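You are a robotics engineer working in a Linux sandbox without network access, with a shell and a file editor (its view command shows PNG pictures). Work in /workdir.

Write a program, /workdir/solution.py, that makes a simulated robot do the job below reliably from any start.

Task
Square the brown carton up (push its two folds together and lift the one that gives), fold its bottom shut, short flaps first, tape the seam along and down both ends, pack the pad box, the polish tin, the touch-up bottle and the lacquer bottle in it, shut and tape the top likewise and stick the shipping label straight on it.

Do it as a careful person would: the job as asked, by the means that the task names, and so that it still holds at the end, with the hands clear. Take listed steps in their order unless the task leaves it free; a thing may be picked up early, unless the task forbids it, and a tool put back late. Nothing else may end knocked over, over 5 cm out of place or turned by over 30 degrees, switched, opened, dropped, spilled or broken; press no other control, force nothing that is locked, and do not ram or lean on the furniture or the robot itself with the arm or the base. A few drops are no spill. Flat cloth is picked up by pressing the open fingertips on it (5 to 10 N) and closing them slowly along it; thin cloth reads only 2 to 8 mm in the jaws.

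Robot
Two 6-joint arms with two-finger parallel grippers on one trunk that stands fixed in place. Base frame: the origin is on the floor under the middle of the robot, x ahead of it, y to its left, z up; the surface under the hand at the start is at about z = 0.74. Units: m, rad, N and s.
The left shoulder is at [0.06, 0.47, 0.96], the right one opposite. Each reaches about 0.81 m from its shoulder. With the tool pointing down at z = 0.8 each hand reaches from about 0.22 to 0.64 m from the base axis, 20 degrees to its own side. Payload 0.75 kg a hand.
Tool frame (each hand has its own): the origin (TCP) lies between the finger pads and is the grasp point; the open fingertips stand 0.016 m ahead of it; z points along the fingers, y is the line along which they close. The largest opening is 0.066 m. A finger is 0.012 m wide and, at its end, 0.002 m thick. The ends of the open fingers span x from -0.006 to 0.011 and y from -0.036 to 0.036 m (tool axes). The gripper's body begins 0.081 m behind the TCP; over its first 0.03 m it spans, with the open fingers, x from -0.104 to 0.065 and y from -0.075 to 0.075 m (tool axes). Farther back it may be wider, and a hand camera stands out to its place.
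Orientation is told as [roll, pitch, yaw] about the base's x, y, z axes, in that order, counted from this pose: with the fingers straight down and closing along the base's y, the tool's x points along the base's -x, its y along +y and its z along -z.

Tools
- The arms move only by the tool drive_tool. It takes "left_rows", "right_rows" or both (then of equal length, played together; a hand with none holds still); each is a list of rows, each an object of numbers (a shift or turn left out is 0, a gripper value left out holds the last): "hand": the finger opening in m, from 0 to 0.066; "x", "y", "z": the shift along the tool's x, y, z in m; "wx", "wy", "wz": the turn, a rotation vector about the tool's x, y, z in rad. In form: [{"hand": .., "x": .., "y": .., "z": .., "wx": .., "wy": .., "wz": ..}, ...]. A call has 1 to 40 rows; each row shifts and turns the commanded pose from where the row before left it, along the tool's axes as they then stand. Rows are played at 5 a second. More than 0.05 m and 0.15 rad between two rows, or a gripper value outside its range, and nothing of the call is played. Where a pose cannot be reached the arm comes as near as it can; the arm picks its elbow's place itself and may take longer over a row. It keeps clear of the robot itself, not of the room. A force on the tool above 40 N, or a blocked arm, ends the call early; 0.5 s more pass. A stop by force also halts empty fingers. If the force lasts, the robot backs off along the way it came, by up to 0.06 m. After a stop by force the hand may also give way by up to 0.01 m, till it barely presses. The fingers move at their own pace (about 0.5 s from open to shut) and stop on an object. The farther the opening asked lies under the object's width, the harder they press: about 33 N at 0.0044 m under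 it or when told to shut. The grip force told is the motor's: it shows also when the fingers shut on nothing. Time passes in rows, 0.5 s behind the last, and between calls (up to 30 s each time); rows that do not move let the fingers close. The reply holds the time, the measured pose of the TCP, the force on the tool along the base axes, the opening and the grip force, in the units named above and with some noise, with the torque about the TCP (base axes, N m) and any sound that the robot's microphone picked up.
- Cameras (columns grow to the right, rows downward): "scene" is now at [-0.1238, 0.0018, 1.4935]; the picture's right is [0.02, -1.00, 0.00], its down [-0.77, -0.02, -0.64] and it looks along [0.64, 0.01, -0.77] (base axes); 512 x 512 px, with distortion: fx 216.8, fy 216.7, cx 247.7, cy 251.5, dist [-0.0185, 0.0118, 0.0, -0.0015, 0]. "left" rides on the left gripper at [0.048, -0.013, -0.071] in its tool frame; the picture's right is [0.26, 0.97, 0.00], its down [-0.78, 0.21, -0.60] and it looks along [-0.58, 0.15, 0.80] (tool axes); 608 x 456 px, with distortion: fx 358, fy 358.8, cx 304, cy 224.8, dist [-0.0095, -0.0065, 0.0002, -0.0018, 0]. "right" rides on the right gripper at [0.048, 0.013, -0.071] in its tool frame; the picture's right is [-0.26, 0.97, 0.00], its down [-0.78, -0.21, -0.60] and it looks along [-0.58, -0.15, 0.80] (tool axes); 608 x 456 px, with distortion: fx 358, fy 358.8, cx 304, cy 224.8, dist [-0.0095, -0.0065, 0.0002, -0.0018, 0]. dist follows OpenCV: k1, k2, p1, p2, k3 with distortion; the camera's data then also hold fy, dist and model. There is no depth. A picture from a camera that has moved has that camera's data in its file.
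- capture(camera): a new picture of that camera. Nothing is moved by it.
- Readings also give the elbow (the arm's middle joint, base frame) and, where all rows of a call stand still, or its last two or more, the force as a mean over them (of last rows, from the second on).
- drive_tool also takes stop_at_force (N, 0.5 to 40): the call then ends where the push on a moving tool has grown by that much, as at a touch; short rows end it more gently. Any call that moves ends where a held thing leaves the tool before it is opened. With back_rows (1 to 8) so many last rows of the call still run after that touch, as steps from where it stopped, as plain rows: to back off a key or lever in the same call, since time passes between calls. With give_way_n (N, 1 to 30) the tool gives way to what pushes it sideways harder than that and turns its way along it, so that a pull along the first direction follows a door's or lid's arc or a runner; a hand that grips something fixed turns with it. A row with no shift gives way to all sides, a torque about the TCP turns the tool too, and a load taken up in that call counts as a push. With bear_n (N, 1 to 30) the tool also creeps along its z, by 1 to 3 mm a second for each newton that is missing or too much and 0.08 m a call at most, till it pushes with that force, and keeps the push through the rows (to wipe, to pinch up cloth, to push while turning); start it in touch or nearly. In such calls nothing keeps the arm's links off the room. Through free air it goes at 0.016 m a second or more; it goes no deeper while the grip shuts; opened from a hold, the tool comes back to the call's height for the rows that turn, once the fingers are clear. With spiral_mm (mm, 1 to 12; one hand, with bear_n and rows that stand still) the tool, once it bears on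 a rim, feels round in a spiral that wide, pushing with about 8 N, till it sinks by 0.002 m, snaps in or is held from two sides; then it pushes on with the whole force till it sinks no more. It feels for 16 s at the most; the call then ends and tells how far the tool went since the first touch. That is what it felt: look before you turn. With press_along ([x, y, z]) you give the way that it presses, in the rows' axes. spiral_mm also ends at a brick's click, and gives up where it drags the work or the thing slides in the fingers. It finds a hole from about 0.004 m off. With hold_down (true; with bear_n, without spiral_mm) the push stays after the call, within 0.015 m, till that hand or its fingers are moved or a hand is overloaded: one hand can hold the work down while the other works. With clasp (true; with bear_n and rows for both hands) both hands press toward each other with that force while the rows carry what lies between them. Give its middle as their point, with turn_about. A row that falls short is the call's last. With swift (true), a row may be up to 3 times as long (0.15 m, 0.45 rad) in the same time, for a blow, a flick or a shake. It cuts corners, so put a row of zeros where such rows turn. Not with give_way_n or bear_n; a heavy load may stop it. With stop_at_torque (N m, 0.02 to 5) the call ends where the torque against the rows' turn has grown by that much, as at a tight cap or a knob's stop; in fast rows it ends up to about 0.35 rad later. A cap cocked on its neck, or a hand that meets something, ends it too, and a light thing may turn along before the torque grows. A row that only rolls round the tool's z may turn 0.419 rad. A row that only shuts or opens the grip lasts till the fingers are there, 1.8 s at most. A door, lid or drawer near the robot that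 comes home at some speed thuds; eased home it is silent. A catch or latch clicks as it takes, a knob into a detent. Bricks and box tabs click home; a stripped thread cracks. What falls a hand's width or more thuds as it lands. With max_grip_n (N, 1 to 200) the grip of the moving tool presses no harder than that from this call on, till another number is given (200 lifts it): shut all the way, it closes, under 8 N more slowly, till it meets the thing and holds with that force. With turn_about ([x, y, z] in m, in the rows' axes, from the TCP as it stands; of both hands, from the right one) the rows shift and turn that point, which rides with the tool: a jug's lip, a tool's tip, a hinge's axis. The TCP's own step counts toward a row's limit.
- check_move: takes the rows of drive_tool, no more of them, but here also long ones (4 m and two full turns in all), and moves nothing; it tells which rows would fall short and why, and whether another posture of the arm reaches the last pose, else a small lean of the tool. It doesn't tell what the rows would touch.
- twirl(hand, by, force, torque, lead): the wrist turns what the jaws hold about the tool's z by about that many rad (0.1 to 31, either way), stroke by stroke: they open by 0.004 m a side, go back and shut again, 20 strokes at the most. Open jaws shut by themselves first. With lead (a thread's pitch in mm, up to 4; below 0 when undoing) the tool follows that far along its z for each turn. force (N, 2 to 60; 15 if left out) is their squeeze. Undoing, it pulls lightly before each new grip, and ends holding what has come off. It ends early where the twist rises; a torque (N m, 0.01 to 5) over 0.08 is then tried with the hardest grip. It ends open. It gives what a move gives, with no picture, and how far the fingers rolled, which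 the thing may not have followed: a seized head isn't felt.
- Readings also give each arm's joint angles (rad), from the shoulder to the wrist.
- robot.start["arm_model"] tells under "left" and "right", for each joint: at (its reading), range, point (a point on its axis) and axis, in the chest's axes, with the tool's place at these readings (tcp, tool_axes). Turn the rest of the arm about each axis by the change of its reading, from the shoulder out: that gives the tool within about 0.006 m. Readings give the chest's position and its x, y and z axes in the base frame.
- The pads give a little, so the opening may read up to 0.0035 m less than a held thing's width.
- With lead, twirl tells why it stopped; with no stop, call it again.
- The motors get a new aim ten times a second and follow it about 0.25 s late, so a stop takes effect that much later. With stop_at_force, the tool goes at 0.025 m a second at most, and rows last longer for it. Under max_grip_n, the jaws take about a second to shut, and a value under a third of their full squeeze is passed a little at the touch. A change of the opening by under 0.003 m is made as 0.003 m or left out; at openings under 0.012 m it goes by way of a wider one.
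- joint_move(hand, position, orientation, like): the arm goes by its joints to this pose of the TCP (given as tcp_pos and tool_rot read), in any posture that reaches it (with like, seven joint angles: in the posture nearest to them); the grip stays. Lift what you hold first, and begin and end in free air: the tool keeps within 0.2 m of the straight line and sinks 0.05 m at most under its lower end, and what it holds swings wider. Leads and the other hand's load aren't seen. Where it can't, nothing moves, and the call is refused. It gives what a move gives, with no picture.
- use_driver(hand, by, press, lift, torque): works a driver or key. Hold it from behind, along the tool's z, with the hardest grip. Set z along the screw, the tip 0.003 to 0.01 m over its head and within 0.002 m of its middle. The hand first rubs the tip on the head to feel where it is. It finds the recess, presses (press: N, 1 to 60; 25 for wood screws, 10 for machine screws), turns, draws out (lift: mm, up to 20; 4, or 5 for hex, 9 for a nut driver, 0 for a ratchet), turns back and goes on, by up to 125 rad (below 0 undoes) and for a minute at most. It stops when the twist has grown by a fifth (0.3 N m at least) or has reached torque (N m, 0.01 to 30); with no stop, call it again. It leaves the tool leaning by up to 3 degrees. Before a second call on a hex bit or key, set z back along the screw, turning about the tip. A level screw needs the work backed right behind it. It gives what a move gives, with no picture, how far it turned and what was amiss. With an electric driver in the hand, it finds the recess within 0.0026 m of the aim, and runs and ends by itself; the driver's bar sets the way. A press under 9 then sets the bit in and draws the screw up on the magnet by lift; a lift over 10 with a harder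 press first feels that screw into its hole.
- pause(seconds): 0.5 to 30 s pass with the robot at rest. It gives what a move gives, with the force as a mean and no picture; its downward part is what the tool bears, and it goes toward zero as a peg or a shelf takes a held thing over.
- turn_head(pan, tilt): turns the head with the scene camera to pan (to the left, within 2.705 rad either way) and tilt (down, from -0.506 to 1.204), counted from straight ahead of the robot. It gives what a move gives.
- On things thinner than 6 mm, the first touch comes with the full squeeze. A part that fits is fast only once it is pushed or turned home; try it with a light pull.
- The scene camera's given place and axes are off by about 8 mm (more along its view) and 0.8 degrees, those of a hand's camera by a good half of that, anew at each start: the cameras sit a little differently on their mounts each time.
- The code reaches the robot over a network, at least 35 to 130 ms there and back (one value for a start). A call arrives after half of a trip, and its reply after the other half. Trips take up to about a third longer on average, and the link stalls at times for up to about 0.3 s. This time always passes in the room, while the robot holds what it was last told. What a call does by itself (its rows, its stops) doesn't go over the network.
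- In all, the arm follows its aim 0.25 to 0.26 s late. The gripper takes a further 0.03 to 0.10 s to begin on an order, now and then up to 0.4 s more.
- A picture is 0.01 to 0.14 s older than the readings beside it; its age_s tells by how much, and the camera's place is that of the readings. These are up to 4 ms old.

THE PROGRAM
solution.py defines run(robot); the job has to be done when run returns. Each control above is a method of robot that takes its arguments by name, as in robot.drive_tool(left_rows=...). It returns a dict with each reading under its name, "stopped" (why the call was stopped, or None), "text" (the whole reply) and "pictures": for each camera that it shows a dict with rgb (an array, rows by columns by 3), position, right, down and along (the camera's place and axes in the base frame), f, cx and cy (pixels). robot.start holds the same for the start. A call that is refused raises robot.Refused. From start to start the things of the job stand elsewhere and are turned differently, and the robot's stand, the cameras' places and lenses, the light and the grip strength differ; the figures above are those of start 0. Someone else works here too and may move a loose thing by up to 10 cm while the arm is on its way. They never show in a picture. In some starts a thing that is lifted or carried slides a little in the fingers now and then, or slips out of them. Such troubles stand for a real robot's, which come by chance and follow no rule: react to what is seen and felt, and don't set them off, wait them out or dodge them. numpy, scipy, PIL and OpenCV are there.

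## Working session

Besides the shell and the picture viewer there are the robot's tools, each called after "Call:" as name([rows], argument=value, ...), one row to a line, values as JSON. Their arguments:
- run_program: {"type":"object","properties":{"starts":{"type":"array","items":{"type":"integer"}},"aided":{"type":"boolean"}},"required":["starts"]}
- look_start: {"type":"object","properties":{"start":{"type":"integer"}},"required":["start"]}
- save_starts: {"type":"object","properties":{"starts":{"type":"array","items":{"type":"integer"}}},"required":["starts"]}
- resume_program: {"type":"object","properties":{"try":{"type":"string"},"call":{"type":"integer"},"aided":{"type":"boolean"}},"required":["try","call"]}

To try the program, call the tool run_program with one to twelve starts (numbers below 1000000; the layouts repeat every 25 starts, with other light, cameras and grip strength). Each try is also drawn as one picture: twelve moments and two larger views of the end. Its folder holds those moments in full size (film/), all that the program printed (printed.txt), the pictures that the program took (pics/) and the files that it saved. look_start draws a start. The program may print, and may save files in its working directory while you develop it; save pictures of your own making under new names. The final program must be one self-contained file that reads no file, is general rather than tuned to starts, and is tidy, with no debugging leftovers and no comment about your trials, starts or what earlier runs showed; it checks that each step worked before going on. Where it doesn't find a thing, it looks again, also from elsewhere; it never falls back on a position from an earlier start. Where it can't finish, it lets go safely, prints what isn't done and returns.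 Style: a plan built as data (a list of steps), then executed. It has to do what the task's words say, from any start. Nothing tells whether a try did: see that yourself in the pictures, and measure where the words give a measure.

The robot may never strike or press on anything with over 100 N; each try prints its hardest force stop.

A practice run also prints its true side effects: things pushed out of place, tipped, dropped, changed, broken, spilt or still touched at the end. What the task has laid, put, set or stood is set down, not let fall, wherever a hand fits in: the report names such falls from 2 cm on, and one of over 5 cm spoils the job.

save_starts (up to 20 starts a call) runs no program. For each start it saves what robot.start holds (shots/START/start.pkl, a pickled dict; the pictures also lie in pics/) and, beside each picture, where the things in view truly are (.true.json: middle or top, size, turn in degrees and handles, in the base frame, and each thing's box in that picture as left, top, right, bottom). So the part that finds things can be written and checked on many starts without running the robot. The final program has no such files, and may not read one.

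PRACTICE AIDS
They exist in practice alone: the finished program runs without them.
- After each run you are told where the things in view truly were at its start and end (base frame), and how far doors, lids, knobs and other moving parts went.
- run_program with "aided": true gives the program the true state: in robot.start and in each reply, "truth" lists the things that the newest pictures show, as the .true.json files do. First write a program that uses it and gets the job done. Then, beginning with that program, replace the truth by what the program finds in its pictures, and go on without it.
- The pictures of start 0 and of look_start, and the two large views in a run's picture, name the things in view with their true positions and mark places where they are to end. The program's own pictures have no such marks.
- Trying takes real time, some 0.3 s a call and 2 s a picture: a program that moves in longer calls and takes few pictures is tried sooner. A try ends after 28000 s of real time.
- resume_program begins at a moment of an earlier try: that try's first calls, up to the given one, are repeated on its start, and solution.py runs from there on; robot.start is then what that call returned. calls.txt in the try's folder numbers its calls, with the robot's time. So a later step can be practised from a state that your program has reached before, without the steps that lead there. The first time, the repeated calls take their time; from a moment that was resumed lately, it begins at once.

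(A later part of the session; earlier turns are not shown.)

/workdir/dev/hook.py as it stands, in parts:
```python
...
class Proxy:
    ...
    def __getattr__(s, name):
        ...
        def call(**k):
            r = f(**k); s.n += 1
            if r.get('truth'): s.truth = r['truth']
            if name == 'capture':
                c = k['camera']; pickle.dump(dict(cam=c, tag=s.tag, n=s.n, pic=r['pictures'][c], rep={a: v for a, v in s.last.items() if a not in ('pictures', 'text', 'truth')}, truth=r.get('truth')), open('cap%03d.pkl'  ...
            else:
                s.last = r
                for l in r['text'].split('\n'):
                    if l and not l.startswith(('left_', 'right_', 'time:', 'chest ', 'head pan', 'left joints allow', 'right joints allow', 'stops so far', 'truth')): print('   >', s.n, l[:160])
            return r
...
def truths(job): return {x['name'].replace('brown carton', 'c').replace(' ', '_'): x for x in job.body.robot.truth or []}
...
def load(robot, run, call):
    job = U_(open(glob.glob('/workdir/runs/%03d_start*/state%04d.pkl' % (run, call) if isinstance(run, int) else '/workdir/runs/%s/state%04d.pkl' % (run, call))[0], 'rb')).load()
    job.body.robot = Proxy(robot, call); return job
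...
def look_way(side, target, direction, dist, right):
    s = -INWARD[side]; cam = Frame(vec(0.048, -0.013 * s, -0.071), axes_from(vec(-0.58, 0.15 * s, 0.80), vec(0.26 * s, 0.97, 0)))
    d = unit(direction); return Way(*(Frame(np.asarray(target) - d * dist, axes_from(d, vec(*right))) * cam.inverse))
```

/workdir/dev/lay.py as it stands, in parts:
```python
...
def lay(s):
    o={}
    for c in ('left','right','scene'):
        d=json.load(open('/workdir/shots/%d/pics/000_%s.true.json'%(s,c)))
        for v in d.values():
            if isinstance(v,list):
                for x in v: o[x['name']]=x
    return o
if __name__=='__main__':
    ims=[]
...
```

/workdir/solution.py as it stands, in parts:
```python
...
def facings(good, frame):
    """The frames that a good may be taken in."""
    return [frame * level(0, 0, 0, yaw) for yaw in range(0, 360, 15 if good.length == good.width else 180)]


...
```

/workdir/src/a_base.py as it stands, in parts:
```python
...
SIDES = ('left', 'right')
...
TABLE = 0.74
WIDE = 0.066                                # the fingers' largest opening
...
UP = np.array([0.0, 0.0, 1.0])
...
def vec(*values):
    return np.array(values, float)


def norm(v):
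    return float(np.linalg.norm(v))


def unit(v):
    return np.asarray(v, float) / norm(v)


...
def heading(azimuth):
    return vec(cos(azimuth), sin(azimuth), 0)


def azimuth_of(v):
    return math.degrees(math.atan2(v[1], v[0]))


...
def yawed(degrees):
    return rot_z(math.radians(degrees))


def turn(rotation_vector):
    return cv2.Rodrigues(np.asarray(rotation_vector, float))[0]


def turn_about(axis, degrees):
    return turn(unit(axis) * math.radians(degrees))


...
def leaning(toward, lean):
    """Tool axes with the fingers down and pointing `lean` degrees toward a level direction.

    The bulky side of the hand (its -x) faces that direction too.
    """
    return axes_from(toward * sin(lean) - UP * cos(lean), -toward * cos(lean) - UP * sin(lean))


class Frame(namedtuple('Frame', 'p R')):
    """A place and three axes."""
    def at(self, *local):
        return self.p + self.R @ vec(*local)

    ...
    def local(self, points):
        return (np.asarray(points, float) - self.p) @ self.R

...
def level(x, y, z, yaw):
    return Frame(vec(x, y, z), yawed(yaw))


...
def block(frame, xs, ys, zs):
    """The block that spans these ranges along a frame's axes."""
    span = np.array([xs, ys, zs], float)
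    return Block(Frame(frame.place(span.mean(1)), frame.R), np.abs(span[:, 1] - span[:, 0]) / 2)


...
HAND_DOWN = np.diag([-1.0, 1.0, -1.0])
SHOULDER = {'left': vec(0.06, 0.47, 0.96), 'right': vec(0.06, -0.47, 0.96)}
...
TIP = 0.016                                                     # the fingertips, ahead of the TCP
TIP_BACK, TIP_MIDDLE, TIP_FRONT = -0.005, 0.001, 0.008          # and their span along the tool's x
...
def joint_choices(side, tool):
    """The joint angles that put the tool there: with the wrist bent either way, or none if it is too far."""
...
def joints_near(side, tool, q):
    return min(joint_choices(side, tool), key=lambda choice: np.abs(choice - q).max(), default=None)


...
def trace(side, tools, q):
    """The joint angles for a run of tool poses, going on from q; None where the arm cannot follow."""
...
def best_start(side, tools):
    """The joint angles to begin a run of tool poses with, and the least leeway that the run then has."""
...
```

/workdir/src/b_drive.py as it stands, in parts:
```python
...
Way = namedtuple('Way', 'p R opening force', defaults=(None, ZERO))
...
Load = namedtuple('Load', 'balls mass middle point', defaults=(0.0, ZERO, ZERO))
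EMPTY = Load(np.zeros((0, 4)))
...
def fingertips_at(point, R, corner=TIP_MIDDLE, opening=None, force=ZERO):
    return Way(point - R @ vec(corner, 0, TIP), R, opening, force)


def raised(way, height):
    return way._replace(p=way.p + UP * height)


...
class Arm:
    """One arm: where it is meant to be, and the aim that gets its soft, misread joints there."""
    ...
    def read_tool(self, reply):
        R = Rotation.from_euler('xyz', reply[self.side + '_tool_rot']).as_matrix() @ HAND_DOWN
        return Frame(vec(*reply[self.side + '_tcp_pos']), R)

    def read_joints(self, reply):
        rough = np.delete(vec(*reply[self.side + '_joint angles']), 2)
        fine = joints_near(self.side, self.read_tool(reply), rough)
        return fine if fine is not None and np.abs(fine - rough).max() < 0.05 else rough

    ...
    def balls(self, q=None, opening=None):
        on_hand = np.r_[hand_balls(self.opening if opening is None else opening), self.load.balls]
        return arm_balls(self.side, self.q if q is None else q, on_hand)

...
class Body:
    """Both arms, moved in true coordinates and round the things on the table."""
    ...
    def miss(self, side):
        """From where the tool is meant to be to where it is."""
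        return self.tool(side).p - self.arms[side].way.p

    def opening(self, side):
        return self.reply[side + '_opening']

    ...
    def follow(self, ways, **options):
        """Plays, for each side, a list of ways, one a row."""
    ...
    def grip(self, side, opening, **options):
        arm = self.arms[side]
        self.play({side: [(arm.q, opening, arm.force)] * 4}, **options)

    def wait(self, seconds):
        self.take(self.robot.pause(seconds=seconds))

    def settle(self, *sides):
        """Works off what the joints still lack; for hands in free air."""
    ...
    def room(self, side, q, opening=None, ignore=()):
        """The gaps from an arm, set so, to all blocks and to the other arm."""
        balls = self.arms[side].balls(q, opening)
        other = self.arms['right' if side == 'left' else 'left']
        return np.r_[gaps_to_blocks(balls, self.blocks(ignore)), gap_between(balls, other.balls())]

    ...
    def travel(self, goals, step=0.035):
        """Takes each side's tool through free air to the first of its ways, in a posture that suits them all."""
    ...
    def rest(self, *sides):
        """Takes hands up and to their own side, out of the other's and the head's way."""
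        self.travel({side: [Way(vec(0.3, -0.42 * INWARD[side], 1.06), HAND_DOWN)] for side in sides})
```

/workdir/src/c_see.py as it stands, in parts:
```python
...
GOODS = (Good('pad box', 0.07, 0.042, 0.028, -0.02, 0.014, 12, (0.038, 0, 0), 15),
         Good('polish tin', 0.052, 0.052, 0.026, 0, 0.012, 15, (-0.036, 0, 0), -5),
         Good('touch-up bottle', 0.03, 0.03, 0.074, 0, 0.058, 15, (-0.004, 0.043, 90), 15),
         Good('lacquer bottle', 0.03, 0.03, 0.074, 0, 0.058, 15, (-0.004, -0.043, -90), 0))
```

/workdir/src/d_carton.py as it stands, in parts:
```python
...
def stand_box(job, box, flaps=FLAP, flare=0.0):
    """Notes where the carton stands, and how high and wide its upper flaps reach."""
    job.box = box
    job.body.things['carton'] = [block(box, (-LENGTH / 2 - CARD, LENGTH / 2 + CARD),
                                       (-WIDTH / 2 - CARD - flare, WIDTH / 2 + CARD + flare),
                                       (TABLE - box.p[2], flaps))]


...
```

View /tmp/m.png

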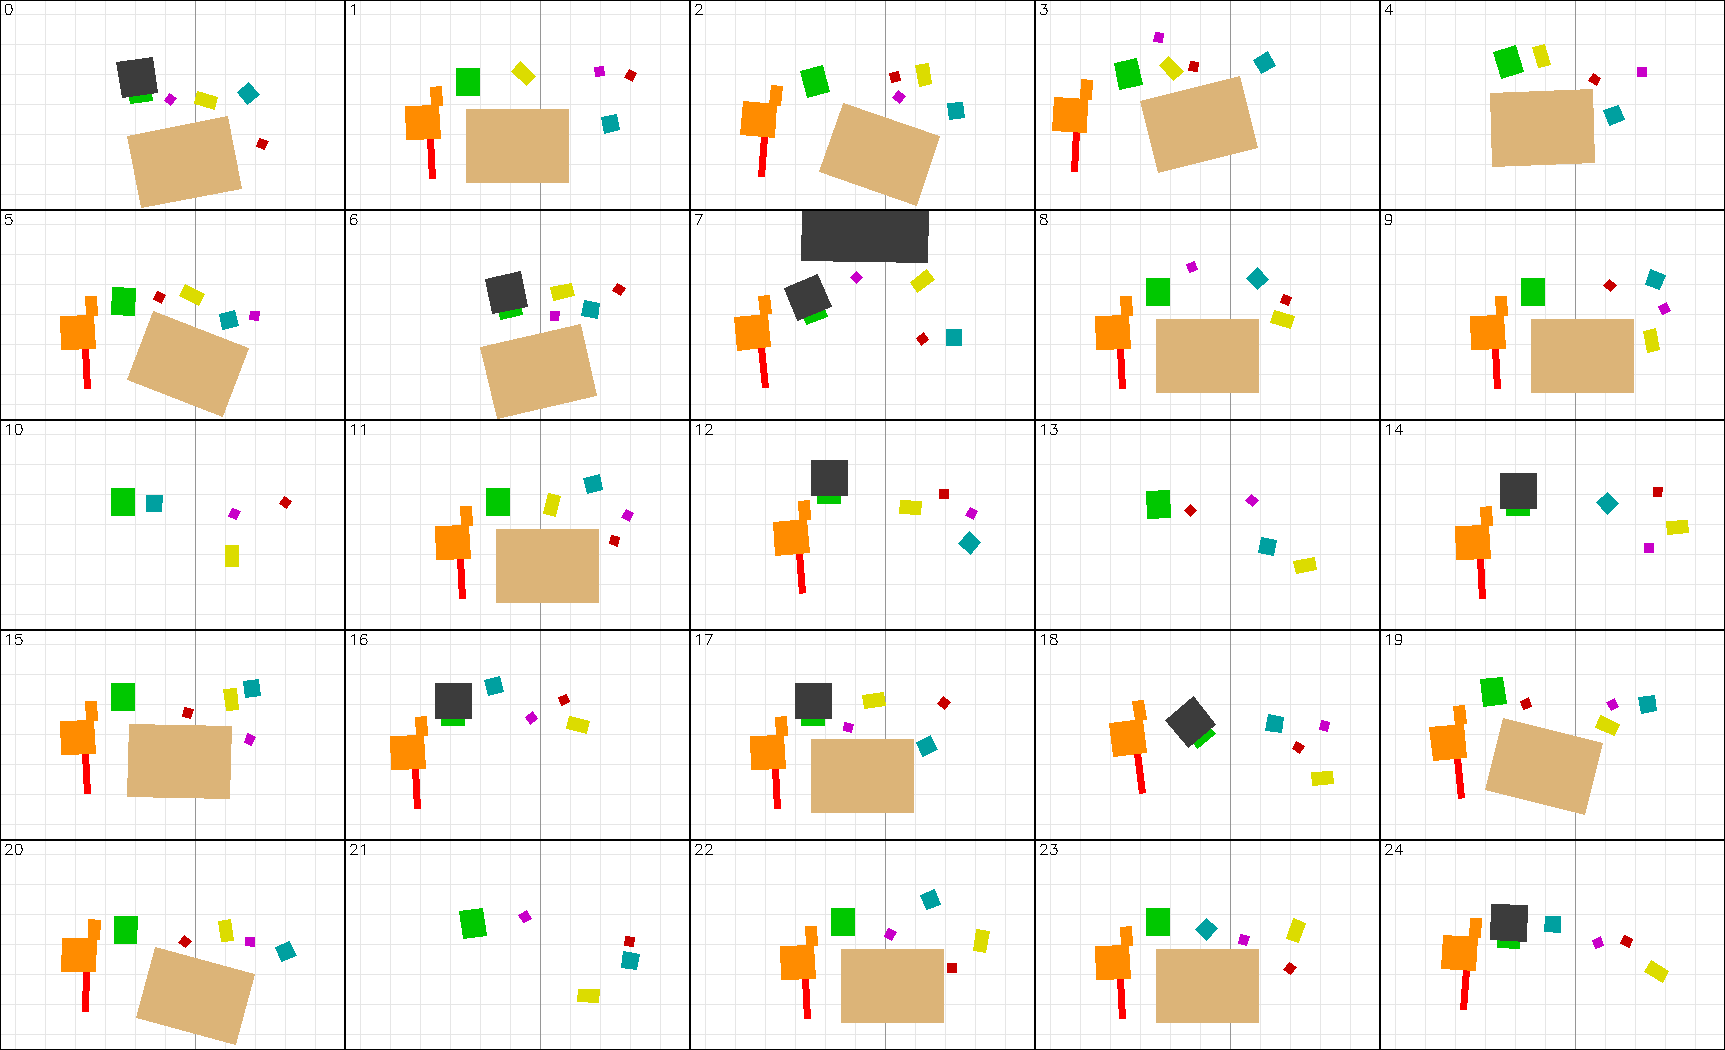

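```bash
cd /workdir; cat > dev/off.py <<'E'
# offline: exec src + hook, fake kinematic robot
import glob
for f in sorted(glob.glob('/workdir/src/*.py'))+['/workdir/dev/hook.py']: exec(compile(open(f).read(),f,'exec'))
exec(open('/workdir/dev/lay.py').read().split("if __name__")[0])
class Fake:
    class Refused(Exception): pass
    def __init__(s,start):
        s.start=start; s.r={k:v for k,v in start.items() if k!='pictures'}; s.t=0; s.held={}
        s.T={h:Arm.read_tool(type('a',(),{'side':h}),start) for h in SIDES}; s.q={h:np.delete(vec(*start[h+'_joint angles']),2) for h in SIDES}
    def rep(s):
        r=dict(s.r); r['stopped']=None; r['text']=''; r['time']=s.t
        for h in SIDES:
            r[h+'_tcp_pos']=s.T[h].p.tolist(); r[h+'_tool_rot']=Rotation.from_matrix(s.T[h].R@HAND_DOWN).as_euler('xyz').tolist(); r[h+'_joint angles']=np.insert(s.q[h],2,0).tolist()
        return r
    def drive_tool(s,left_rows=(),right_rows=(),**k):
        for h,rows in (('left',left_rows),('right',right_rows)):
            assert len(rows)<=40
            for r in rows:
                d=vec(*[r.get(a,0) for a in 'xyz']); w=vec(*[r.get('w'+a,0) for a in 'xyz']); assert norm(d)<=.05 and norm(w)<=.15
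                s.T[h]=s.T[h]*Frame(d,turn(w)); q=joints_near(h,s.T[h],s.q[h])
                if q is None: print('FAKE out of reach',h)
                else: s.q[h]=q
                if 'hand' in r: s.r[h+'_opening']=max(r['hand'],s.held.get(h,0))
        s.t+=max(len(left_rows),len(right_rows))/5+.6; return s.rep()
    def joint_move(s,hand,position,orientation,like):
        s.T[hand]=Frame(vec(*position),Rotation.from_euler('xyz',orientation).as_matrix()@HAND_DOWN); s.q[hand]=joints_near(hand,s.T[hand],np.delete(like,2)); s.t+=1; return s.rep()
    def pause(s,seconds): s.t+=seconds; return s.rep()
    def turn_head(s,pan,tilt): return s.rep()
    def capture(s,camera): return {'pictures':{camera:None}}
def startof(n): return pickle.load(open('/workdir/shots/%d/start.pkl'%n,'rb'))
E
cat > /tmp/t.py <<'E'
exec(open('/workdir/dev/off.py').read())
class J: pass
job=J(); job.body=Body(Fake(startof(1))); job.places={}
job.body.rest(*SIDES)
def g_way(good,frame,lean,roll):
    R=frame.R@turn_about((1,0,0),roll)@leaning(vec(1,0,0),lean)
    return fingertips_at(frame.at(0,0,good.grasp_z),R)
for s in range(25):
    o=lay(s); out=[]
    for g in GOODS:
        x=o.get(g.name)
        if not x: out.append('?'); continue
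        fr=level(*x['centre'][:2],TABLE,x['yaw']); res=[]
        for side in SIDES:
            got=None
            for cost,lean,roll in sorted((l+2.5*abs(r),l,r) for l in range(0,66,5) for r in ((0,-8,8,-16,16) if g.name=='pad box' else (0,))):
                for f in facings(g,fr):
                    w=g_way(g,f,lean,roll); ws=[raised(w,h) for h in (0.04,0.02,0)]
                    q,l=best_start(side,ws)
                    if l>0.1 and abs(q[4])>0.15: got=(lean,roll);break
                if got:break
            res.append('--' if not got else '%d%s'%(got[0],'/%d'%got[1] if got[1] else ''))
        out.append('%s(%.2f,%.2f) L%s R%s'%(g.name[:3],*fr.p[:2],*res))
    print(s,' | '.join(out))
E
time python /tmp/t.py
```

```text
0 pad(0.52,-0.04) L-- R15 | pol(0.54,-0.18) L-- R0 | tou(0.37,-0.22) L-- R0 | lac(0.52,0.08) L5 R40
1 pad(0.60,0.06) L-- R-- | pol(0.44,-0.23) L-- R0 | tou(0.60,-0.30) L-- R0 | lac(0.61,-0.20) L-- R10
2 pad(0.60,-0.13) L-- R20 | pol(0.48,-0.24) L-- R0 | tou(0.59,-0.03) L45 R30 | lac(0.53,-0.05) L30 R10
3 pad(0.62,0.20) L10/-8 R-- | pol(0.64,-0.12) L-- R30 | tou(0.63,0.12) L25 R-- | lac(0.72,0.24) L35 R--
4 pad(0.66,0.11) L-- R-- | pol(0.47,-0.13) L-- R0 | tou(0.58,-0.07) L55 R20 | lac(0.61,-0.22) L-- R5
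5 pad(0.57,0.01) L-- R40 | pol(0.48,-0.11) L50 R0 | tou(0.56,0.12) L5 R-- | lac(0.50,-0.20) L-- R0
6 pad(0.58,-0.07) L-- R10/-16 | pol(0.52,-0.17) L-- R0 | tou(0.58,-0.26) L-- R0 | lac(0.50,-0.05) L25 R5
7 pad(0.61,-0.12) L-- R-- | pol(0.42,-0.23) L-- R0 | tou(0.42,-0.12) L30 R0 | lac(0.62,0.10) L25 R--
8 pad(0.48,-0.17) L-- R0 | pol(0.62,-0.09) L-- R30 | tou(0.55,-0.19) L-- R0 | lac(0.66,0.13) L30 R--
9 pad(0.41,-0.25) L-- R0 | pol(0.62,-0.27) L-- R5 | tou(0.60,-0.12) L-- R15 | lac(0.52,-0.30) L-- R0
10 pad(0.40,-0.12) L-- R0 | pol(0.57,0.14) L10 R-- | tou(0.57,-0.30) L-- R0 | lac(0.54,-0.13) L-- R0
11 pad(0.57,-0.04) L-- R20/16 | pol(0.64,-0.18) L-- R20 | tou(0.45,-0.25) L-- R0 | lac(0.53,-0.29) L-- R0
12 pad(0.56,-0.09) L-- R20 | pol(0.44,-0.28) L-- R0 | tou(0.60,-0.20) L-- R5 | lac(0.54,-0.29) L-- R0
13 pad(0.36,-0.25) L-- R0 | pol(0.43,-0.12) L40 R0 | tou(0.55,0.13) L0 R-- | lac(0.58,-0.07) L60 R20
14 pad(0.49,-0.34) L-- R0 | pol(0.57,-0.11) L-- R15 | tou(0.61,-0.28) L-- R0 | lac(0.42,-0.25) L-- R0
15 pad(0.62,-0.12) L-- R25 | pol(0.66,-0.19) L-- R20 | tou(0.57,0.02) L25 R35 | lac(0.48,-0.18) L-- R0
16 pad(0.53,-0.13) L-- R0 | pol(0.66,0.15) L30 R-- | tou(0.62,-0.08) L-- R25 | lac(0.56,0.03) L20 R35
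17 pad(0.61,0.04) L-- R-- | pol(0.46,-0.14) L-- R0 | tou(0.61,-0.20) L-- R5 | lac(0.53,0.12) L0 R--
18 pad(0.36,-0.31) L-- R0 | pol(0.54,-0.15) L-- R0 | tou(0.46,-0.23) L-- R0 | lac(0.53,-0.32) L-- R0
19 pad(0.53,-0.11) L-- R5 | pol(0.60,-0.24) L-- R0 | tou(0.60,0.16) L10 R-- | lac(0.60,-0.13) L-- R15
20 pad(0.55,-0.10) L-- R10 | pol(0.48,-0.30) L-- R0 | tou(0.51,0.03) L10 R25 | lac(0.51,-0.18) L-- R0
21 pad(0.33,-0.16) L40 R0 | pol(0.45,-0.30) L-- R0 | tou(0.51,-0.30) L-- R0 | lac(0.59,0.05) L25 R55
22 pad(0.51,-0.32) L-- R0 | pol(0.65,-0.15) L-- R25 | tou(0.42,-0.22) L-- R0 | lac(0.54,-0.02) L25 R20
23 pad(0.55,-0.22) L-- R0 | pol(0.55,0.08) L15 R-- | tou(0.42,-0.20) L-- R0 | lac(0.52,-0.05) L30 R10
24 pad(0.41,-0.27) L-- R0 | pol(0.57,0.07) L20 R-- | tou(0.51,-0.17) L-- R0 | lac(0.51,-0.08) L35 R5
real	0m2.475s
user	0m2.536s
sys	0m0.080s
```

```bash
cd /workdir; cat > /tmp/t.py <<'E'
exec(open('/workdir/dev/off.py').read())
g=GOODS[0]
def best(fr,side,rolls=(0,-8,8,-16,16),skews=(0,-10,10,-20,20),need=0.05):
    for cost,lean,roll,sk,dx in sorted((l+2.5*abs(r)+2*abs(k)+500*abs(dx),l,r,k,dx) for l in range(0,61,10) for r in rolls for k in skews for dx in (0,-0.018)):
        for f in facings(g,fr):
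            R=f.R@yawed(sk)@turn_about((1,0,0),roll)@leaning(vec(1,0,0),lean)
            w=fingertips_at(f.at(dx,0,0.012),R); ws=[raised(w,h) for h in (0.03,0.015,0)]
            q,l=best_start(side,ws)
            if l>need and abs(q[4])>0.12: return (lean,roll,sk,dx,round(l,2))
for s in range(25):
    x=lay(s)['pad box']; fr=level(*x['centre'][:2],TABLE,x['yaw'])
    if s in (1,3,4,5,6,7,11,17): print(s,x['centre'],x['yaw'],[best(fr,side) for side in SIDES])
for p in ((.6,.05),(.62,0),(.66,.11),(.64,-.12),(.66,-.19),(.6,-.05)):
    print(p,''.join('L' if best(level(*p,TABLE,y),'left') else 'R' if best(level(*p,TABLE,y),'right') else '.' for y in range(-90,90,10)))
E
time python /tmp/t.py
```

```text
1 [0.604, 0.056, 0.754] 46.0 [None, None]
3 [0.621, 0.196, 0.754] -136.0 [(0, -8, 0, -0.018, 0.08), None]
4 [0.663, 0.112, 0.754] 16.0 [(30, -16, 0, -0.018, 0.08), None]
5 [0.567, 0.01, 0.754] -117.0 [(30, 16, 20, 0, 0.07), (30, 0, 0, -0.018, 0.09)]
6 [0.577, -0.075, 0.754] -78.0 [(60, 8, 20, -0.018, 0.06), (0, -16, 0, -0.018, 0.08)]
7 [0.614, -0.124, 0.754] 127.0 [None, (0, 16, 0, -0.018, 0.06)]
11 [0.567, -0.039, 0.754] 166.0 [(50, 0, 0, -0.018, 0.05), (30, 8, 0, 0, 0.06)]
17 [0.615, 0.037, 0.754] -83.0 [(30, 16, 0, -0.018, 0.08), None]
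(0.6, 0.05) LLLLLLLLLLLLLLRRLL
(0.62, 0) LLLLLLLLLLLRRRRRRR
(0.66, 0.11) LLLLLLLLLLLLL....L
(0.64, -0.12) RRR.RRRRRRRRRRRRRR
(0.66, -0.19) RRRRRRRRRRRRRRRRRR
(0.6, -0.05) RLLLLLLLLRRRRRRRRR
real	0m4.987s
user	0m5.102s
sys	0m0.048s
```

```bash
cd /workdir; cat > src/c_see.py <<'E'
LENGTH, WIDTH, HEIGHT, FLAP, CARD = 0.2, 0.14, 0.101, 0.07, 0.003
Good = namedtuple('Good', 'name length width height grip_height grip_width')
GOODS = (Good('pad box', 0.07, 0.042, 0.028, 0.019, 0.042),
         Good('polish tin', 0.052, 0.052, 0.026, 0.017, 0.052),
         Good('touch-up bottle', 0.03, 0.03, 0.074, 0.064, 0.02),
         Good('lacquer bottle', 0.03, 0.03, 0.074, 0.064, 0.02))
E
cat > src/f_goods.py <<'E'
# ---------------------------------------------------------------- the goods
# A good's frame lies in the middle of its underside; the pad box's x runs along its length.

SQUEEZE = 12


def note_good(job, good, frame):
    job.places[good.name] = frame
    job.body.things[good.name] = [block(frame, (-good.length / 2, good.length / 2),
                                        (-good.width / 2, good.width / 2), (0, good.height))]


def hold_on(good, facing, lean, offset=0.0, roll=0, skew=0):
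    """The tool in a good's frame: its bulky side toward `facing`, its pads `offset` along from the middle."""
    R = yawed(facing + skew) @ turn_about((1, 0, 0), roll) @ leaning(vec(1, 0, 0), lean)
    return Frame(heading(facing) * offset + UP * good.grip_height - R @ vec(TIP_MIDDLE, 0, TIP - 0.007), R)


def facings(good):
    return range(0, 360, 15 if good.length == good.width else 180)


def hold_styles(good):
    """The leans and slants that a good may be taken with, the plainest first."""
    leans = range(10, 61, 10)
    if good.length == good.width:
        return [(lean,) for lean in leans]
    styles = itertools.product((0, *leans), (0, -0.015, -0.025), (0, -8, 8, -16, 16), (0, -10, 10, -20, 20))
    return sorted(styles, key=lambda style: np.abs(style) @ (0.5, 800, 2.5, 2))


def descent(side, way, height):
    """Ways that come straight down to this one, leaning away from the shoulder where the reach needs it."""
    def easiest(tool):
        return max(map(leeway, joint_choices(side, tool)), default=-1)

    wanted, sideways = min(0.2, easiest(way) - 0.005), np.cross(way.p - SHOULDER[side], UP)
    ways, lean = [way], 0
    for rise in np.linspace(0, height, 9)[1:]:
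        while easiest(high := Way(way.p + UP * rise, turn_about(sideways, lean) @ way.R)) < wanted and lean < 40:
            lean += 2
        ways.insert(0, high)
    return ways


def ease_of(job, side, tool, ignore):
    """How well an arm can come down to a tool pose, by its leeway and its gap to other things; or None."""
    if max(map(leeway, joint_choices(side, tool)), default=-1) < 0.035:
        return None
    ways = descent(side, Way(*tool), 0.06)
    start, least = best_start(side, ways)
    if least < 0.03:
        return None
    q = trace(side, ways, start)[-1]
    gap = job.body.room(side, q, WIDE, ignore)[1:-1].min()
    hand = job.body.arms[side].balls(q)[8:]
    if gap < 0.004 or abs(q[4]) < 0.15 or (hand[:, 2] - hand[:, 3]).min() < TABLE + 0.005:
        return None
    return 3 * min(least, 0.2) + 15 * min(gap, 0.03) - 0.08 * abs(q[5]) - 0.05 * abs(q[3])


def best_facing(job, side, good, frames, style):
    """Of all these frames and facings, the easiest to hold a good in: its ease, the frame and the hold."""
    options = [(ease, frame, hold) for frame in frames for facing in facings(good)
               if (ease := ease_of(job, side, frame * (hold := hold_on(good, facing, *style)), [good.name]))]
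    return max(options, key=lambda option: option[0], default=None)


def pick_good(job, good, side, hold):
    body, frame = job.body, job.places[good.name]
    ways = descent(side, Way(*(frame * hold)), 0.06)
    ways[0] = ways[0]._replace(opening=min(WIDE, good.grip_width + 0.03))
    body.travel({side: ways})
    body.follow({side: ways[1:4]})
    body.settle(side)
    body.follow({side: ways[4:]})
    body.grip(side, 0.0, max_grip_n=SQUEEZE)
    body.wait(0.5)
    print('held', body.opening(side), body.miss(side))
    del body.things[good.name]
    radius = norm((good.length, good.height)) / 2
    body.arms[side].load = Load(np.array([[*hold.local(UP * good.height / 2), radius]]))
    body.arms[side].opening = good.grip_width
    body.follow({side: [way._replace(opening=None) for way in ways[-2::-1]]})


def set_good(job, good, side, hold, frame, height):
    body = job.body
    ways = descent(side, raised(Way(*(frame * hold)), 0.002), height)
    body.travel({side: ways}, step=0.025)
    body.follow({side: ways[1:3]})
    body.settle(side)
    for way in ways[3:]:
        body.follow({side: [way]}) if False else None
    body.follow({side: ways[3:]})
    job.note('down')
    body.arms[side].load = EMPTY
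    body.grip(side, min(WIDE, body.opening(side) + 0.014), max_grip_n=200)
    body.follow({side: ways[-2::-1]})


E
sed -i '/for way in ways\[3:\]:/,+1d' src/f_goods.py
python - <<'E'
s=open('/workdir/dev/hook.py').read()
open('/workdir/dev/hook.py','w').write(s.rstrip()+'\n')
E
cat > dev/exp.py <<'E'
class J:
    def note(s, tag): tt(s, tag, [g.name.replace(' ', '_') for g in GOODS if g.name == s.cur])
PACK = {'pad box': ((0.038, 0, 0), (15, -0.02)), 'polish tin': ((-0.036, 0, 0), (-5,)), 'touch-up bottle': ((-0.004, 0.043, 90), (15,)), 'lacquer bottle': ((-0.004, -0.043, -90), (0,))}
PARK = {'pad box': (.46, -.47), 'polish tin': (.47, -.6), 'touch-up bottle': (.36, -.72), 'lacquer bottle': (.34, -.57)}
def true_good(job, g):
    t = truths(job)[g.name.replace(' ', '_')]; note_good(job, g, level(*t['centre'][:2], TABLE, t['yaw']))
def run(robot):
    job = load(robot, 57, 197); b = job.body; job.places = {}; job.cur = None
    box = level(.344, .024, .8425, 45); stand_box(job, box, flare=0.05)
    b.rest(*SIDES); tt(job)
    for g in GOODS: true_good(job, g)
    side = 'right'
    for g in GOODS[::-1]:
        job.cur = g.name; t0 = time.time(); keep = b.things.pop('carton')
        for style in hold_styles(g):
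            got = best_facing(job, side, g, [job.places[g.name]], style)
            if got: break
        b.things['carton'] = keep
        _, fr, hold = got; print(g.name, style, time.time() - t0, b.room(side, best_start(side, [fr * hold])[0]))
        b.travel({side: [look_way(side, fr.at(0, 0, .03), unit(fr.p - SHOULDER[side]) * [1, 1, 0] - UP * 1.0, 0.2, np.cross(UP, fr.p - SHOULDER[side]))]}); tt(job, 'pre', cam=side)
        pick_good(job, g, side, hold); tt(job, 'held', cam=side)
        spot = vec(*PARK[g.name]); az = azimuth_of(spot - SHOULDER[side][:2])
        to = level(*spot, TABLE, az - azimuth_of(-hold.R[:, 0]))
        set_good(job, g, side, hold, to, 0.06); job.note('staged'); true_good(job, g)
    save(job, 'parked')
    for g in GOODS:
        job.cur = g.name; (s, n, f), style = PACK[g.name]
        _, fr, hold = best_facing(job, side, g, [job.places[g.name]], style)
        pick_good(job, g, side, hold)
        floor = .7475 if g.height < .05 else .745
        to = box * level(s, n, floor - box.p[2], f - azimuth_of(-hold.R[:, 0])); print('to', to.p, to.yaw)
        set_good(job, g, side, hold, to, 0.14); tt(job, 'in', [g.name.replace(' ', '_')], cam=side); save(job, g.name)
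E
cat > /tmp/t.py <<'E'
exec(open('/workdir/dev/off.py').read()); exec(open('/workdir/dev/exp.py').read())
job=load(Fake(startof(1)),57,197); f=Fake(job.body.reply); job.body.robot=f
for h in SIDES: f.T[h]=job.body.arms[h].aim
load=lambda *a: job
tt=lambda *a,**k: None
save=lambda *a: None
o=lay(1); POS={g.name:level(*o[g.name]['centre'][:2],TABLE,o[g.name]['yaw']) for g in GOODS}
true_good=lambda job,g: note_good(job,g,POS[g.name])
sg=set_good
def set_good(job,g,side,hold,to,h): POS[g.name]=to; sg(job,g,side,hold,to,h)
run(None); print(f.t)
E
time python /tmp/t.py
```

```text
lacquer bottle (10,) 0.012828588485717773 [0.057  0.1396 0.6411 0.054  0.3648 0.3169 0.4625 0.1764 0.1246 0.0399 0.01   0.1391 0.5776]
held 0.0 [0.0008 0.002  0.0003]
touch-up bottle (10,) 0.0334320068359375 [ 0.057   0.171   0.7174  0.083   0.3818  0.4163  0.5609  0.2795  0.1258 -0.0165  0.2574  0.2037  0.6601]
held 0.0 [0.001  0.0017 0.0003]
polish tin (10,) 0.03299140930175781 [ 0.01    0.1679  0.5845  0.1083  0.3487  0.3626  0.489   0.2403 -0.016   0.2573  0.3919  0.0426  0.5786]
held 0.0 [0.0005 0.0018 0.0003]
pad box (50, -0.025, 0, 0) 0.011863946914672852 [ 0.0116  0.1149  0.4561  0.0257  0.3214  0.1283  0.2727 -0.0164  0.2585  0.3757  0.3723 -0.0306  0.4357]Traceback (most recent call last):
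  File "/tmp/t.py", line 11, in <module>
    run(None); print(f.t)
    ~~~^^^^^^
  File "<string>", line 20, in run
  File "/workdir/src/b_drive.py", line 276, in travel
    tracks = {side: self.track_to(side, ways, step) for side, ways in goals.items()}
                    ~~~~~~~~~~~~~^^^^^^^^^^^^^^^^^^
  File "/workdir/src/b_drive.py", line 261, in track_to
    require(goal is not None, f'the {side} hand cannot reach')
    ~~~~~~~^^^^^^^^^^^^^^^^^^^^^^^^^^^^^^^^^^^^^^^^^^^^^^^^^^^
  File "/workdir/src/a_base.py", line 33, in require
    raise Failure(complaint)
Failure: the right hand cannot reach

real	0m0.804s
user	0m0.861s
sys	0m0.049s
```

```bash
cd /workdir; for r in 026 027 030 032 037; do echo "#### $r"; awk '/^X=0.363/{f=0} /^def run/{f=1} /^def hook|^def grip_/{f=1} f' runs/${r}_start1/solution.py | cut -c1-330; done; grep -n "^def D(" -A3 dev/*.py | head; head -c 600 runs/032_start1/calls.txt; ls runs/032_start1
```

```text
#### 026
def run(robot):
    b=Bot(robot,DQ1); sB=-0.015
    b.sync('left',[0.33,0.3,0.95],D(0,0,-45)); b.sync('right',[0.33,-0.2,0.95],D(0,0,45))
    R1=D(0,-20,-90)
    b.go('left',([X,0.262,0.85],R1),([X,0.262,0.78],R1)); b.go('left',([X,0.262,0.758],R1),step=0.006); b.go('left',([X,0.196,0.758],R1),step=0.008)
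    l,r=geo(sB,2); RL=l[1]; RR=r[1]; r0=r[0]
    b.go2([l[:2]],[(r0+[0,-0.015,0.08],RR),(r0+[0,-0.015,0.02],RR)],step=0.025)
    b.go('right',(r0+[0,-0.015,0.0],RR),(r0,RR),step=0.006)
    sweep(b,[geo(sB,2,F=f) for f in np.linspace(0,20,8)],'push')
    FF=lambda t:np.interp(t,[3,10,20,30,45,58,88],[20,18,10,7,6,5.5,4])
    sweep(b,[geo(sB,t,F=FF(t)) for t in np.r_[3,4,5,6,8,10,np.arange(13,30,3)]],'28')
    sweep(b,[geo(sB,t,F=FF(t)) for t in np.arange(31,62,3)],'61')
    sweep(b,[geo(sB,t,F=FF(t)) for t in np.arange(64,89,3)],'88')
    sweep(b,[geo(sB,t,rest=36,eL=43,eR=90) for t in np.arange(85,50,-3)],'52')
    sweep(b,[geo(sB,t,rest=36,eL=43,eR=90,out=np.interp(t,[25,40],[0.02,0])) for t in np.arange(49,24,-3)],'rest')
    b.wait(5); b.tt()
#### 027
def run(robot):
    b=Bot(robot,DQ1); sB=-0.015; b.restore('026',15)
    def back(lo,tag):
        st=[geo(sB,t,rest=lo+12,eL=43,eR=90,out=np.interp(t,[lo,lo+12],[0.012,0])) for t in np.arange(85,lo-1,-3)]
        b.play({'left':rows(b,'left',[s[0] for s in st]),'right':rows(b,'right',[s[1] for s in st])}); b.tt(tag)
    def fwd(lo,hi,tag):
        st=[geo(sB,t,rest=lo+12,eL=43,eR=90,dR=0.008,out=np.interp(t,[lo,lo+12],[0.012,0])) for t in np.arange(lo,hi+1,3)]
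        b.play({'left':rows(b,'left',[s[0] for s in st]),'right':rows(b,'right',[s[1] for s in st])}); b.tt(tag)
    b.wait(30); b.tt('held 30'); back(28,'rest'); b.wait(20); b.tt('20s later')
    for i in range(3):
        fwd(28,88,'up'); back(28,'rest')
#### 030
def run(robot):
    b=Bot(robot,DQ1); sB=-0.017; b.restore('027',24); M=0.25; X=0.356; O=0.05
    def C(t): t=np.radians(t); return A([X,sB-0.14*np.cos(t),0.743+0.14*np.sin(t)])
    def force(t,rest,Fz):
        m=M/0.14*np.clip((t-rest)/45,0,1.8); t=np.radians(t)
        Fy=(m+Fz*np.cos(t))/np.sin(t)
        return A([0,Fy,-Fz]) if Fy>0 or t<1.6 else A([0,0,m/np.cos(t)])
    def right(t,Fz,rest=44,up=0):
        rho=np.interp(t,[120,150],[14,32]); RR=D(rho,0,0); f=np.radians(t)
        p2=C(t)+[0,O-0.003,0.003]-RR@[0,O/2,0.016]
        p1=C(t)+0.009*A([0,np.cos(f),-np.sin(f)])+0.003*A([0,-np.sin(f),-np.cos(f)])-RR@[0,-O/2,0.016]
        k=np.interp(t,[95,125],[0,1])
        return p2*(1-k)+p1*k+A([0,-1,1])*up,RR,None,force(t,rest,Fz)
    r=right(44,0); RR=r[1]
    b.go('right',(b.Rt.p+[0,-0.01,0.08],b.Rt.R,O),(r[0]+[0,-0.01,0.04],RR)); b.go('right',(r[0]+[0,-0.01,0.003],RR),r[:2],step=0.006); b.tt()
    ts=np.arange(44,84,3); rr=[right(t,np.interp(t,[44,50,70,83],[0,2,3,7])) for t in ts]
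    b.play({'right':rows(b,'right',rr),'left':[(b.L.q,None,A([0,-r[3][1]*0.6,0])) for r in rr]}); b.show('right'); b.cap('scene'); b.tt(83)
    b.go('left',(b.L.p+[0,0.02,0.02],b.L.R),([X,0.35,1.0],b.L.R),force=dict(left=[0,0,0])); b.tt('left away')
    b.play({'right':rows(b,'right',[right(t,7) for t in np.arange(85,126,3)])}); b.show('right'); b.cap('scene'); b.tt(124)
    for t0,t1 in ((127,152),(154,178)):
        b.play({'right':rows(b,'right',[right(t,7) for t in np.arange(t0,t1,2.5)])}); b.show('right'); b.cap('scene'); b.tt(t1)
    b.wait(20); b.tt('held')
    b.play({'right':rows(b,'right',[right(t,5,rest=85) for t in np.arange(174,118,-3)])}); b.show('right'); b.tt(120)
    b.play({'right':rows(b,'right',[right(t,np.interp(t,[85,110],[0,5]),rest=85,up=np.interp(t,[65,90],[0.01,0])) for t in np.arange(117,64,-3)])}); b.show('right'); b.cap('scene'); b.tt('rest')
    b.wait(20); b.tt('later')
#### 032
def run(robot):
    b=Bot(robot,DQ1); sB=-0.016; b.restore('030',31); M=0.25; X=0.356; O=0.05
    def C(t): t=np.radians(t); return A([X,sB-0.14*np.cos(t),0.743+0.14*np.sin(t)])
    def force(t,rest,Fz):
        m=M/0.14*np.clip((t-rest)/45,0,1.8); t=np.radians(t)
        Fy=(m+Fz*np.cos(t))/np.sin(t)
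        return A([0,Fy,-Fz]) if Fy>0 or t<1.6 else A([0,0,m/np.cos(t)])
    def right(t,Fz,rest=44,up=0):
        rho=np.interp(t,[120,150],[14,32]); RR=D(rho,0,0); f=np.radians(t)
        p2=C(t)+[0,O-0.003,0.003]-RR@[0,O/2,0.016]
        p1=C(t)+0.009*A([0,np.cos(f),-np.sin(f)])+0.003*A([0,-np.sin(f),-np.cos(f)])-RR@[0,-O/2,0.016]
        k=np.interp(t,[95,125],[0,1])
        return p2*(1-k)+p1*k+A([0,-1,1])*up,RR,None,force(t,rest,Fz)
    b.play({'right':rows(b,'right',[right(t,7) for t in np.arange(126,135.1,1.5)])}); b.show('right'); b.cap('scene'); b.tt(135)
    b.wait(25); b.tt('held')
    b.play({'right':rows(b,'right',[right(t,5,rest=85) for t in np.arange(133,109,-3)])}); b.show('right'); b.tt(110)
    for t0,t1 in ((107,96),(95,86),(85,76),(74,60)):
        b.play({'right':rows(b,'right',[right(t,np.interp(t,[85,110],[0,5]),rest=85,up=np.interp(t,[65,100],[0.012,0])) for t in np.arange(t0,t1,-3)])}); b.show('right'); b.cap('scene'); b.tt(t1)
    b.by('right',[0,-0.01,0.06]); b.cap('scene'); b.tt('free')
    b.wait(20); b.tt('later')
#### 037
def run(robot):
    b=Bot(robot,DQ1); b.restore('032',46)
    b.by('right',[0,-0.06,0.03])
    turn_box(b,A([.355,.093,.84]),azv(91),10,A([.36+.027,.05,.86]),azv(90),100,0.93,F=5)
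    b.wait(3); b.tt('later')
dev/base0.py:6:def D(r=0,p=0,y=0): return rpy2R(np.radians([r,p,y]))
dev/base0.py-7-def pose(rep,h): return np.array(rep[h+'_tcp_pos']),rpy2R(rep[h+'_tool_rot'])
dev/base0.py-8-def rows_to(p,R,p1,R1,step=0.04,ang=0.13,hand=None):
dev/base0.py-9-    rv=Rot.from_matrix(R.T@R1).as_rotvec()
--
dev/kin.py:13:def D(r=0,p=0,y=0): return rpy2R(np.radians([r,p,y]))
dev/kin.py-14-def frame_zy(z,y):
dev/kin.py-15-    z=unit(z); y=unit(A(y,float)-z*np.dot(y,z)); return np.c_[np.cross(y,z),y,z]
dev/kin.py-16-def frame_zx(z,x):
1 1.6 s joint_move
2 3.1 s joint_move
3 6.1 s drive_tool
4 7.6 s drive_tool
5 10.0 s drive_tool
6 13.1 s drive_tool
7 15.1 s drive_tool
8 17.5 s drive_tool
9 17.7 s capture
10 20.7 s drive_tool
11 20.9 s capture
12 23.7 s drive_tool
13 23.9 s capture
14 26.3 s drive_tool
15 26.4 s capture
16 57.1 s pause
17 61.8 s drive_tool
18 82.4 s pause
19 87.2 s drive_tool
20 91.9 s drive_tool
21 96.7 s drive_tool
22 101.4 s drive_tool
23 106.3 s drive_tool
24 111.0 s drive_tool
25 115.4 s drive_tool
26 117.8 s drive_tool
27 121.3 s drive_tool
28 121.4 s capture
29 124.1 s drive_tool
30 127.5 s drive_toolcalls.txt
cap000.pkl
cap001.pkl
cap002.pkl
cap003.pkl
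cap004.pkl
cap005.pkl
film
film.png
moves.pkl
pics
printed.txt
solution.py
```

```bash
cd /workdir; for r in 026 030 032; do echo "#### $r"; grep -v "^   >" runs/${r}_start1/printed.txt | cut -c1-170 | head -48; done
```

```text
#### 026
 #8 l [0.362 0.195 0.757] e [-1.1 -2.8  0.8] [-0.2  0.   0.6] F [-1. 20.  7.] o 0.066
 #8 r [ 0.359 -0.163  0.761] e [-4.2  6.5  0.7] [ 0.2  0.1 -0.1] F [ -2. -20.   6.] o 0.066
  T#9 push lw=2 c [0.362, 0.087, 0.742] y-90 t0
 #10 l [0.362 0.196 0.758] e [-0.8 -2.4  1.1] [0.1 0.  0.3] F [2. 5. 6.] o 0.066
 #10 r [ 0.364 -0.151  0.823] e [ 1.1 -2.1 -1.1] [ 0.2 -0.2 -0.6] F [ -3. -12.  -5.] o 0.066
  T#11 28 lw=9 c [0.362, 0.088, 0.754] y-90 t7
 #12 l [0.36  0.199 0.758] e [-2.9 -3.1  2.2] [-0.2  0.5  0.1] F [2. 3. 3.] o 0.066
 #12 r [ 0.363 -0.09   0.882] e [ 0.4  1.1 -0.4] [ 0.3 -0.3 -0.2] F [-10. -15.   2.] o 0.066
  T#13 61 lw=60 c [0.36, 0.085, 0.744] y-90 t1
 #14 l [0.36  0.201 0.757] e [-2.7 -2.5  1.9] [-0.4  0.3  0.1] F [-1.  2.  4.] o 0.066
 #14 r [ 0.363 -0.026  0.901] e [-0.5  1.5  1.9] [ 0.3 -0.5 -0.3] F [-11. -17.  -0.] o 0.066
  T#15 88 lw=88 c [0.36, 0.085, 0.745] y-90 t2
 #16 l [0.36  0.201 0.757] e [-2.9 -2.6  1.9] [-0.4  0.3 -0. ] F [-3.  0.  5.] o 0.066
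 #16 r [ 0.362 -0.106  0.87 ] e [-1.3  3.1  0.4] [ 0.4 -0.3  0.4] F [10. 13. -3.] o 0.066
  T#17 52 lw=52 c [0.359, 0.086, 0.744] y-90 t1
 #18 l [0.36  0.201 0.757] e [-2.8 -2.4  1.8] [-0.4  0.3 -0.1] F [-1.  2.  8.] o 0.066
 #18 r [ 0.365 -0.169  0.821] e [2.  0.7 2. ] [ 0.  -0.1  0.3] F [10. 10. -5.] o 0.066
  T#19 rest lw=34 c [0.36, 0.085, 0.742] y-90 t0
  T#20  lw=34 c [0.36, 0.085, 0.742] y-90 t0
#### 030
  T#26  lw=42 rw=42 c [0.355, 0.085, 0.742] y-89 t0
 #27 r [ 0.356 -0.017  0.897] e [-0.2 -1.7  2.3] [ 0.3 -0.5  0.1] F [ -8. -13.   6.] o 0.0514
  T#28 83 lw=82 rw=82 c [0.356, 0.084, 0.742] y-89 t0
  T#29 left away lw=82 rw=82 c [0.356, 0.084, 0.742] y-89 t0
 #30 r [0.355 0.071 0.874] e [-1.1 -2.3 -1.2] [-0.8  0.1 -0.2] F [-3. -5.  5.] o 0.0502
  T#31 124 lw=123 rw=123 c [0.356, 0.085, 0.742] y-89 t0
 #32 r [0.361 0.11  0.858] e [ 4.6  3.  19.1] [ 1.6 -0.6 -0.4] F [ 5.  5. 16.] o 0.0494
  T#33 152 lw=135 rw=135 c [0.362, 0.118, 0.742] y-91 t0
 #34 r [0.367 0.131 0.859] e [0. 0. 0.] [0. 0. 0.] F [6. 8. 1.] o 0.0499
  T#35 178 lw=135 rw=135 c [0.369, 0.141, 0.742] y-92 t0
  T#36 held lw=134 rw=134 c [0.369, 0.141, 0.742] y-92 t0
Traceback (most recent call last):
  File "solution.py", line 223, in run
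    b.play({'right':rows(b,'right',[right(t,5,rest=85) for t in np.arange(174,118,-3)])}); b.show('right'); b.tt(120)
    ~~~~~~^^^^^^^^^^^^^^^^^^^^^^^^^^^^^^^^^^^^^^^^^^^^^^^^^^^^^^^^^^^^^^^^^^^^^^^^^^^^^^^
  File "solution.py", line 109, in play
    s.rep=s.r.drive_tool(**args,**k); s.n+=1; s.extra()
          ~~~~~~~~~~~~~~^^^^^^^^^^^^
Refused: row 1 steps farther than a row can; nothing moved
#### 032
 #32 r [0.356 0.089 0.861] e [ 0.4 -1.9 -1.1] [-0.8  0.2  0. ] F [3. 5. 5.] o 0.0499
  T#33 135 rw=132 c [0.357, 0.095, 0.742] y-89 t0
  T#34 held rw=134 c [0.357, 0.095, 0.742] y-89 t0
 #35 r [0.356 0.052 0.888] e [-0.  -1.1  1.5] [-0.2 -0.1 -0.2] F [15. 23. -0.] o 0.0499
  T#35 110 rw=112 c [0.355, 0.093, 0.742] y-89 t0
 #36 r [0.356 0.022 0.897] e [0.4 0.9 1.7] [-0.1 -0.2  0.1] F [13. 19.  1.] o 0.0502
  T#37 96 rw=100 c [0.355, 0.093, 0.742] y-89 t0
 #38 r [ 0.355 -0.002  0.899] e [-0.6  1.4  0. ] [-0.  -0.2  0.3] F [12. 18.  0.] o 0.0499
  T#39 86 rw=91 c [0.355, 0.093, 0.742] y-89 t0
 #40 r [ 0.357 -0.03   0.901] e [0.7 0.8 0.8] [ 0.  -0.2 -0. ] F [12. 14. -1.] o 0.0499
  T#41 76 rw=90 c [0.355, 0.093, 0.742] y-89 t0
 #42 r [ 0.356 -0.074  0.892] e [0.3 0.5 0.9] [-0.  -0.1 -0.1] F [11. 12. -2.] o 0.0499
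  T#43 60 rw=90 c [0.355, 0.093, 0.742] y-89 t0
  T#45 free rw=90 c [0.355, 0.093, 0.742] y-89 t0
  T#46 later rw=90 c [0.355, 0.093, 0.742] y-89 t0
```

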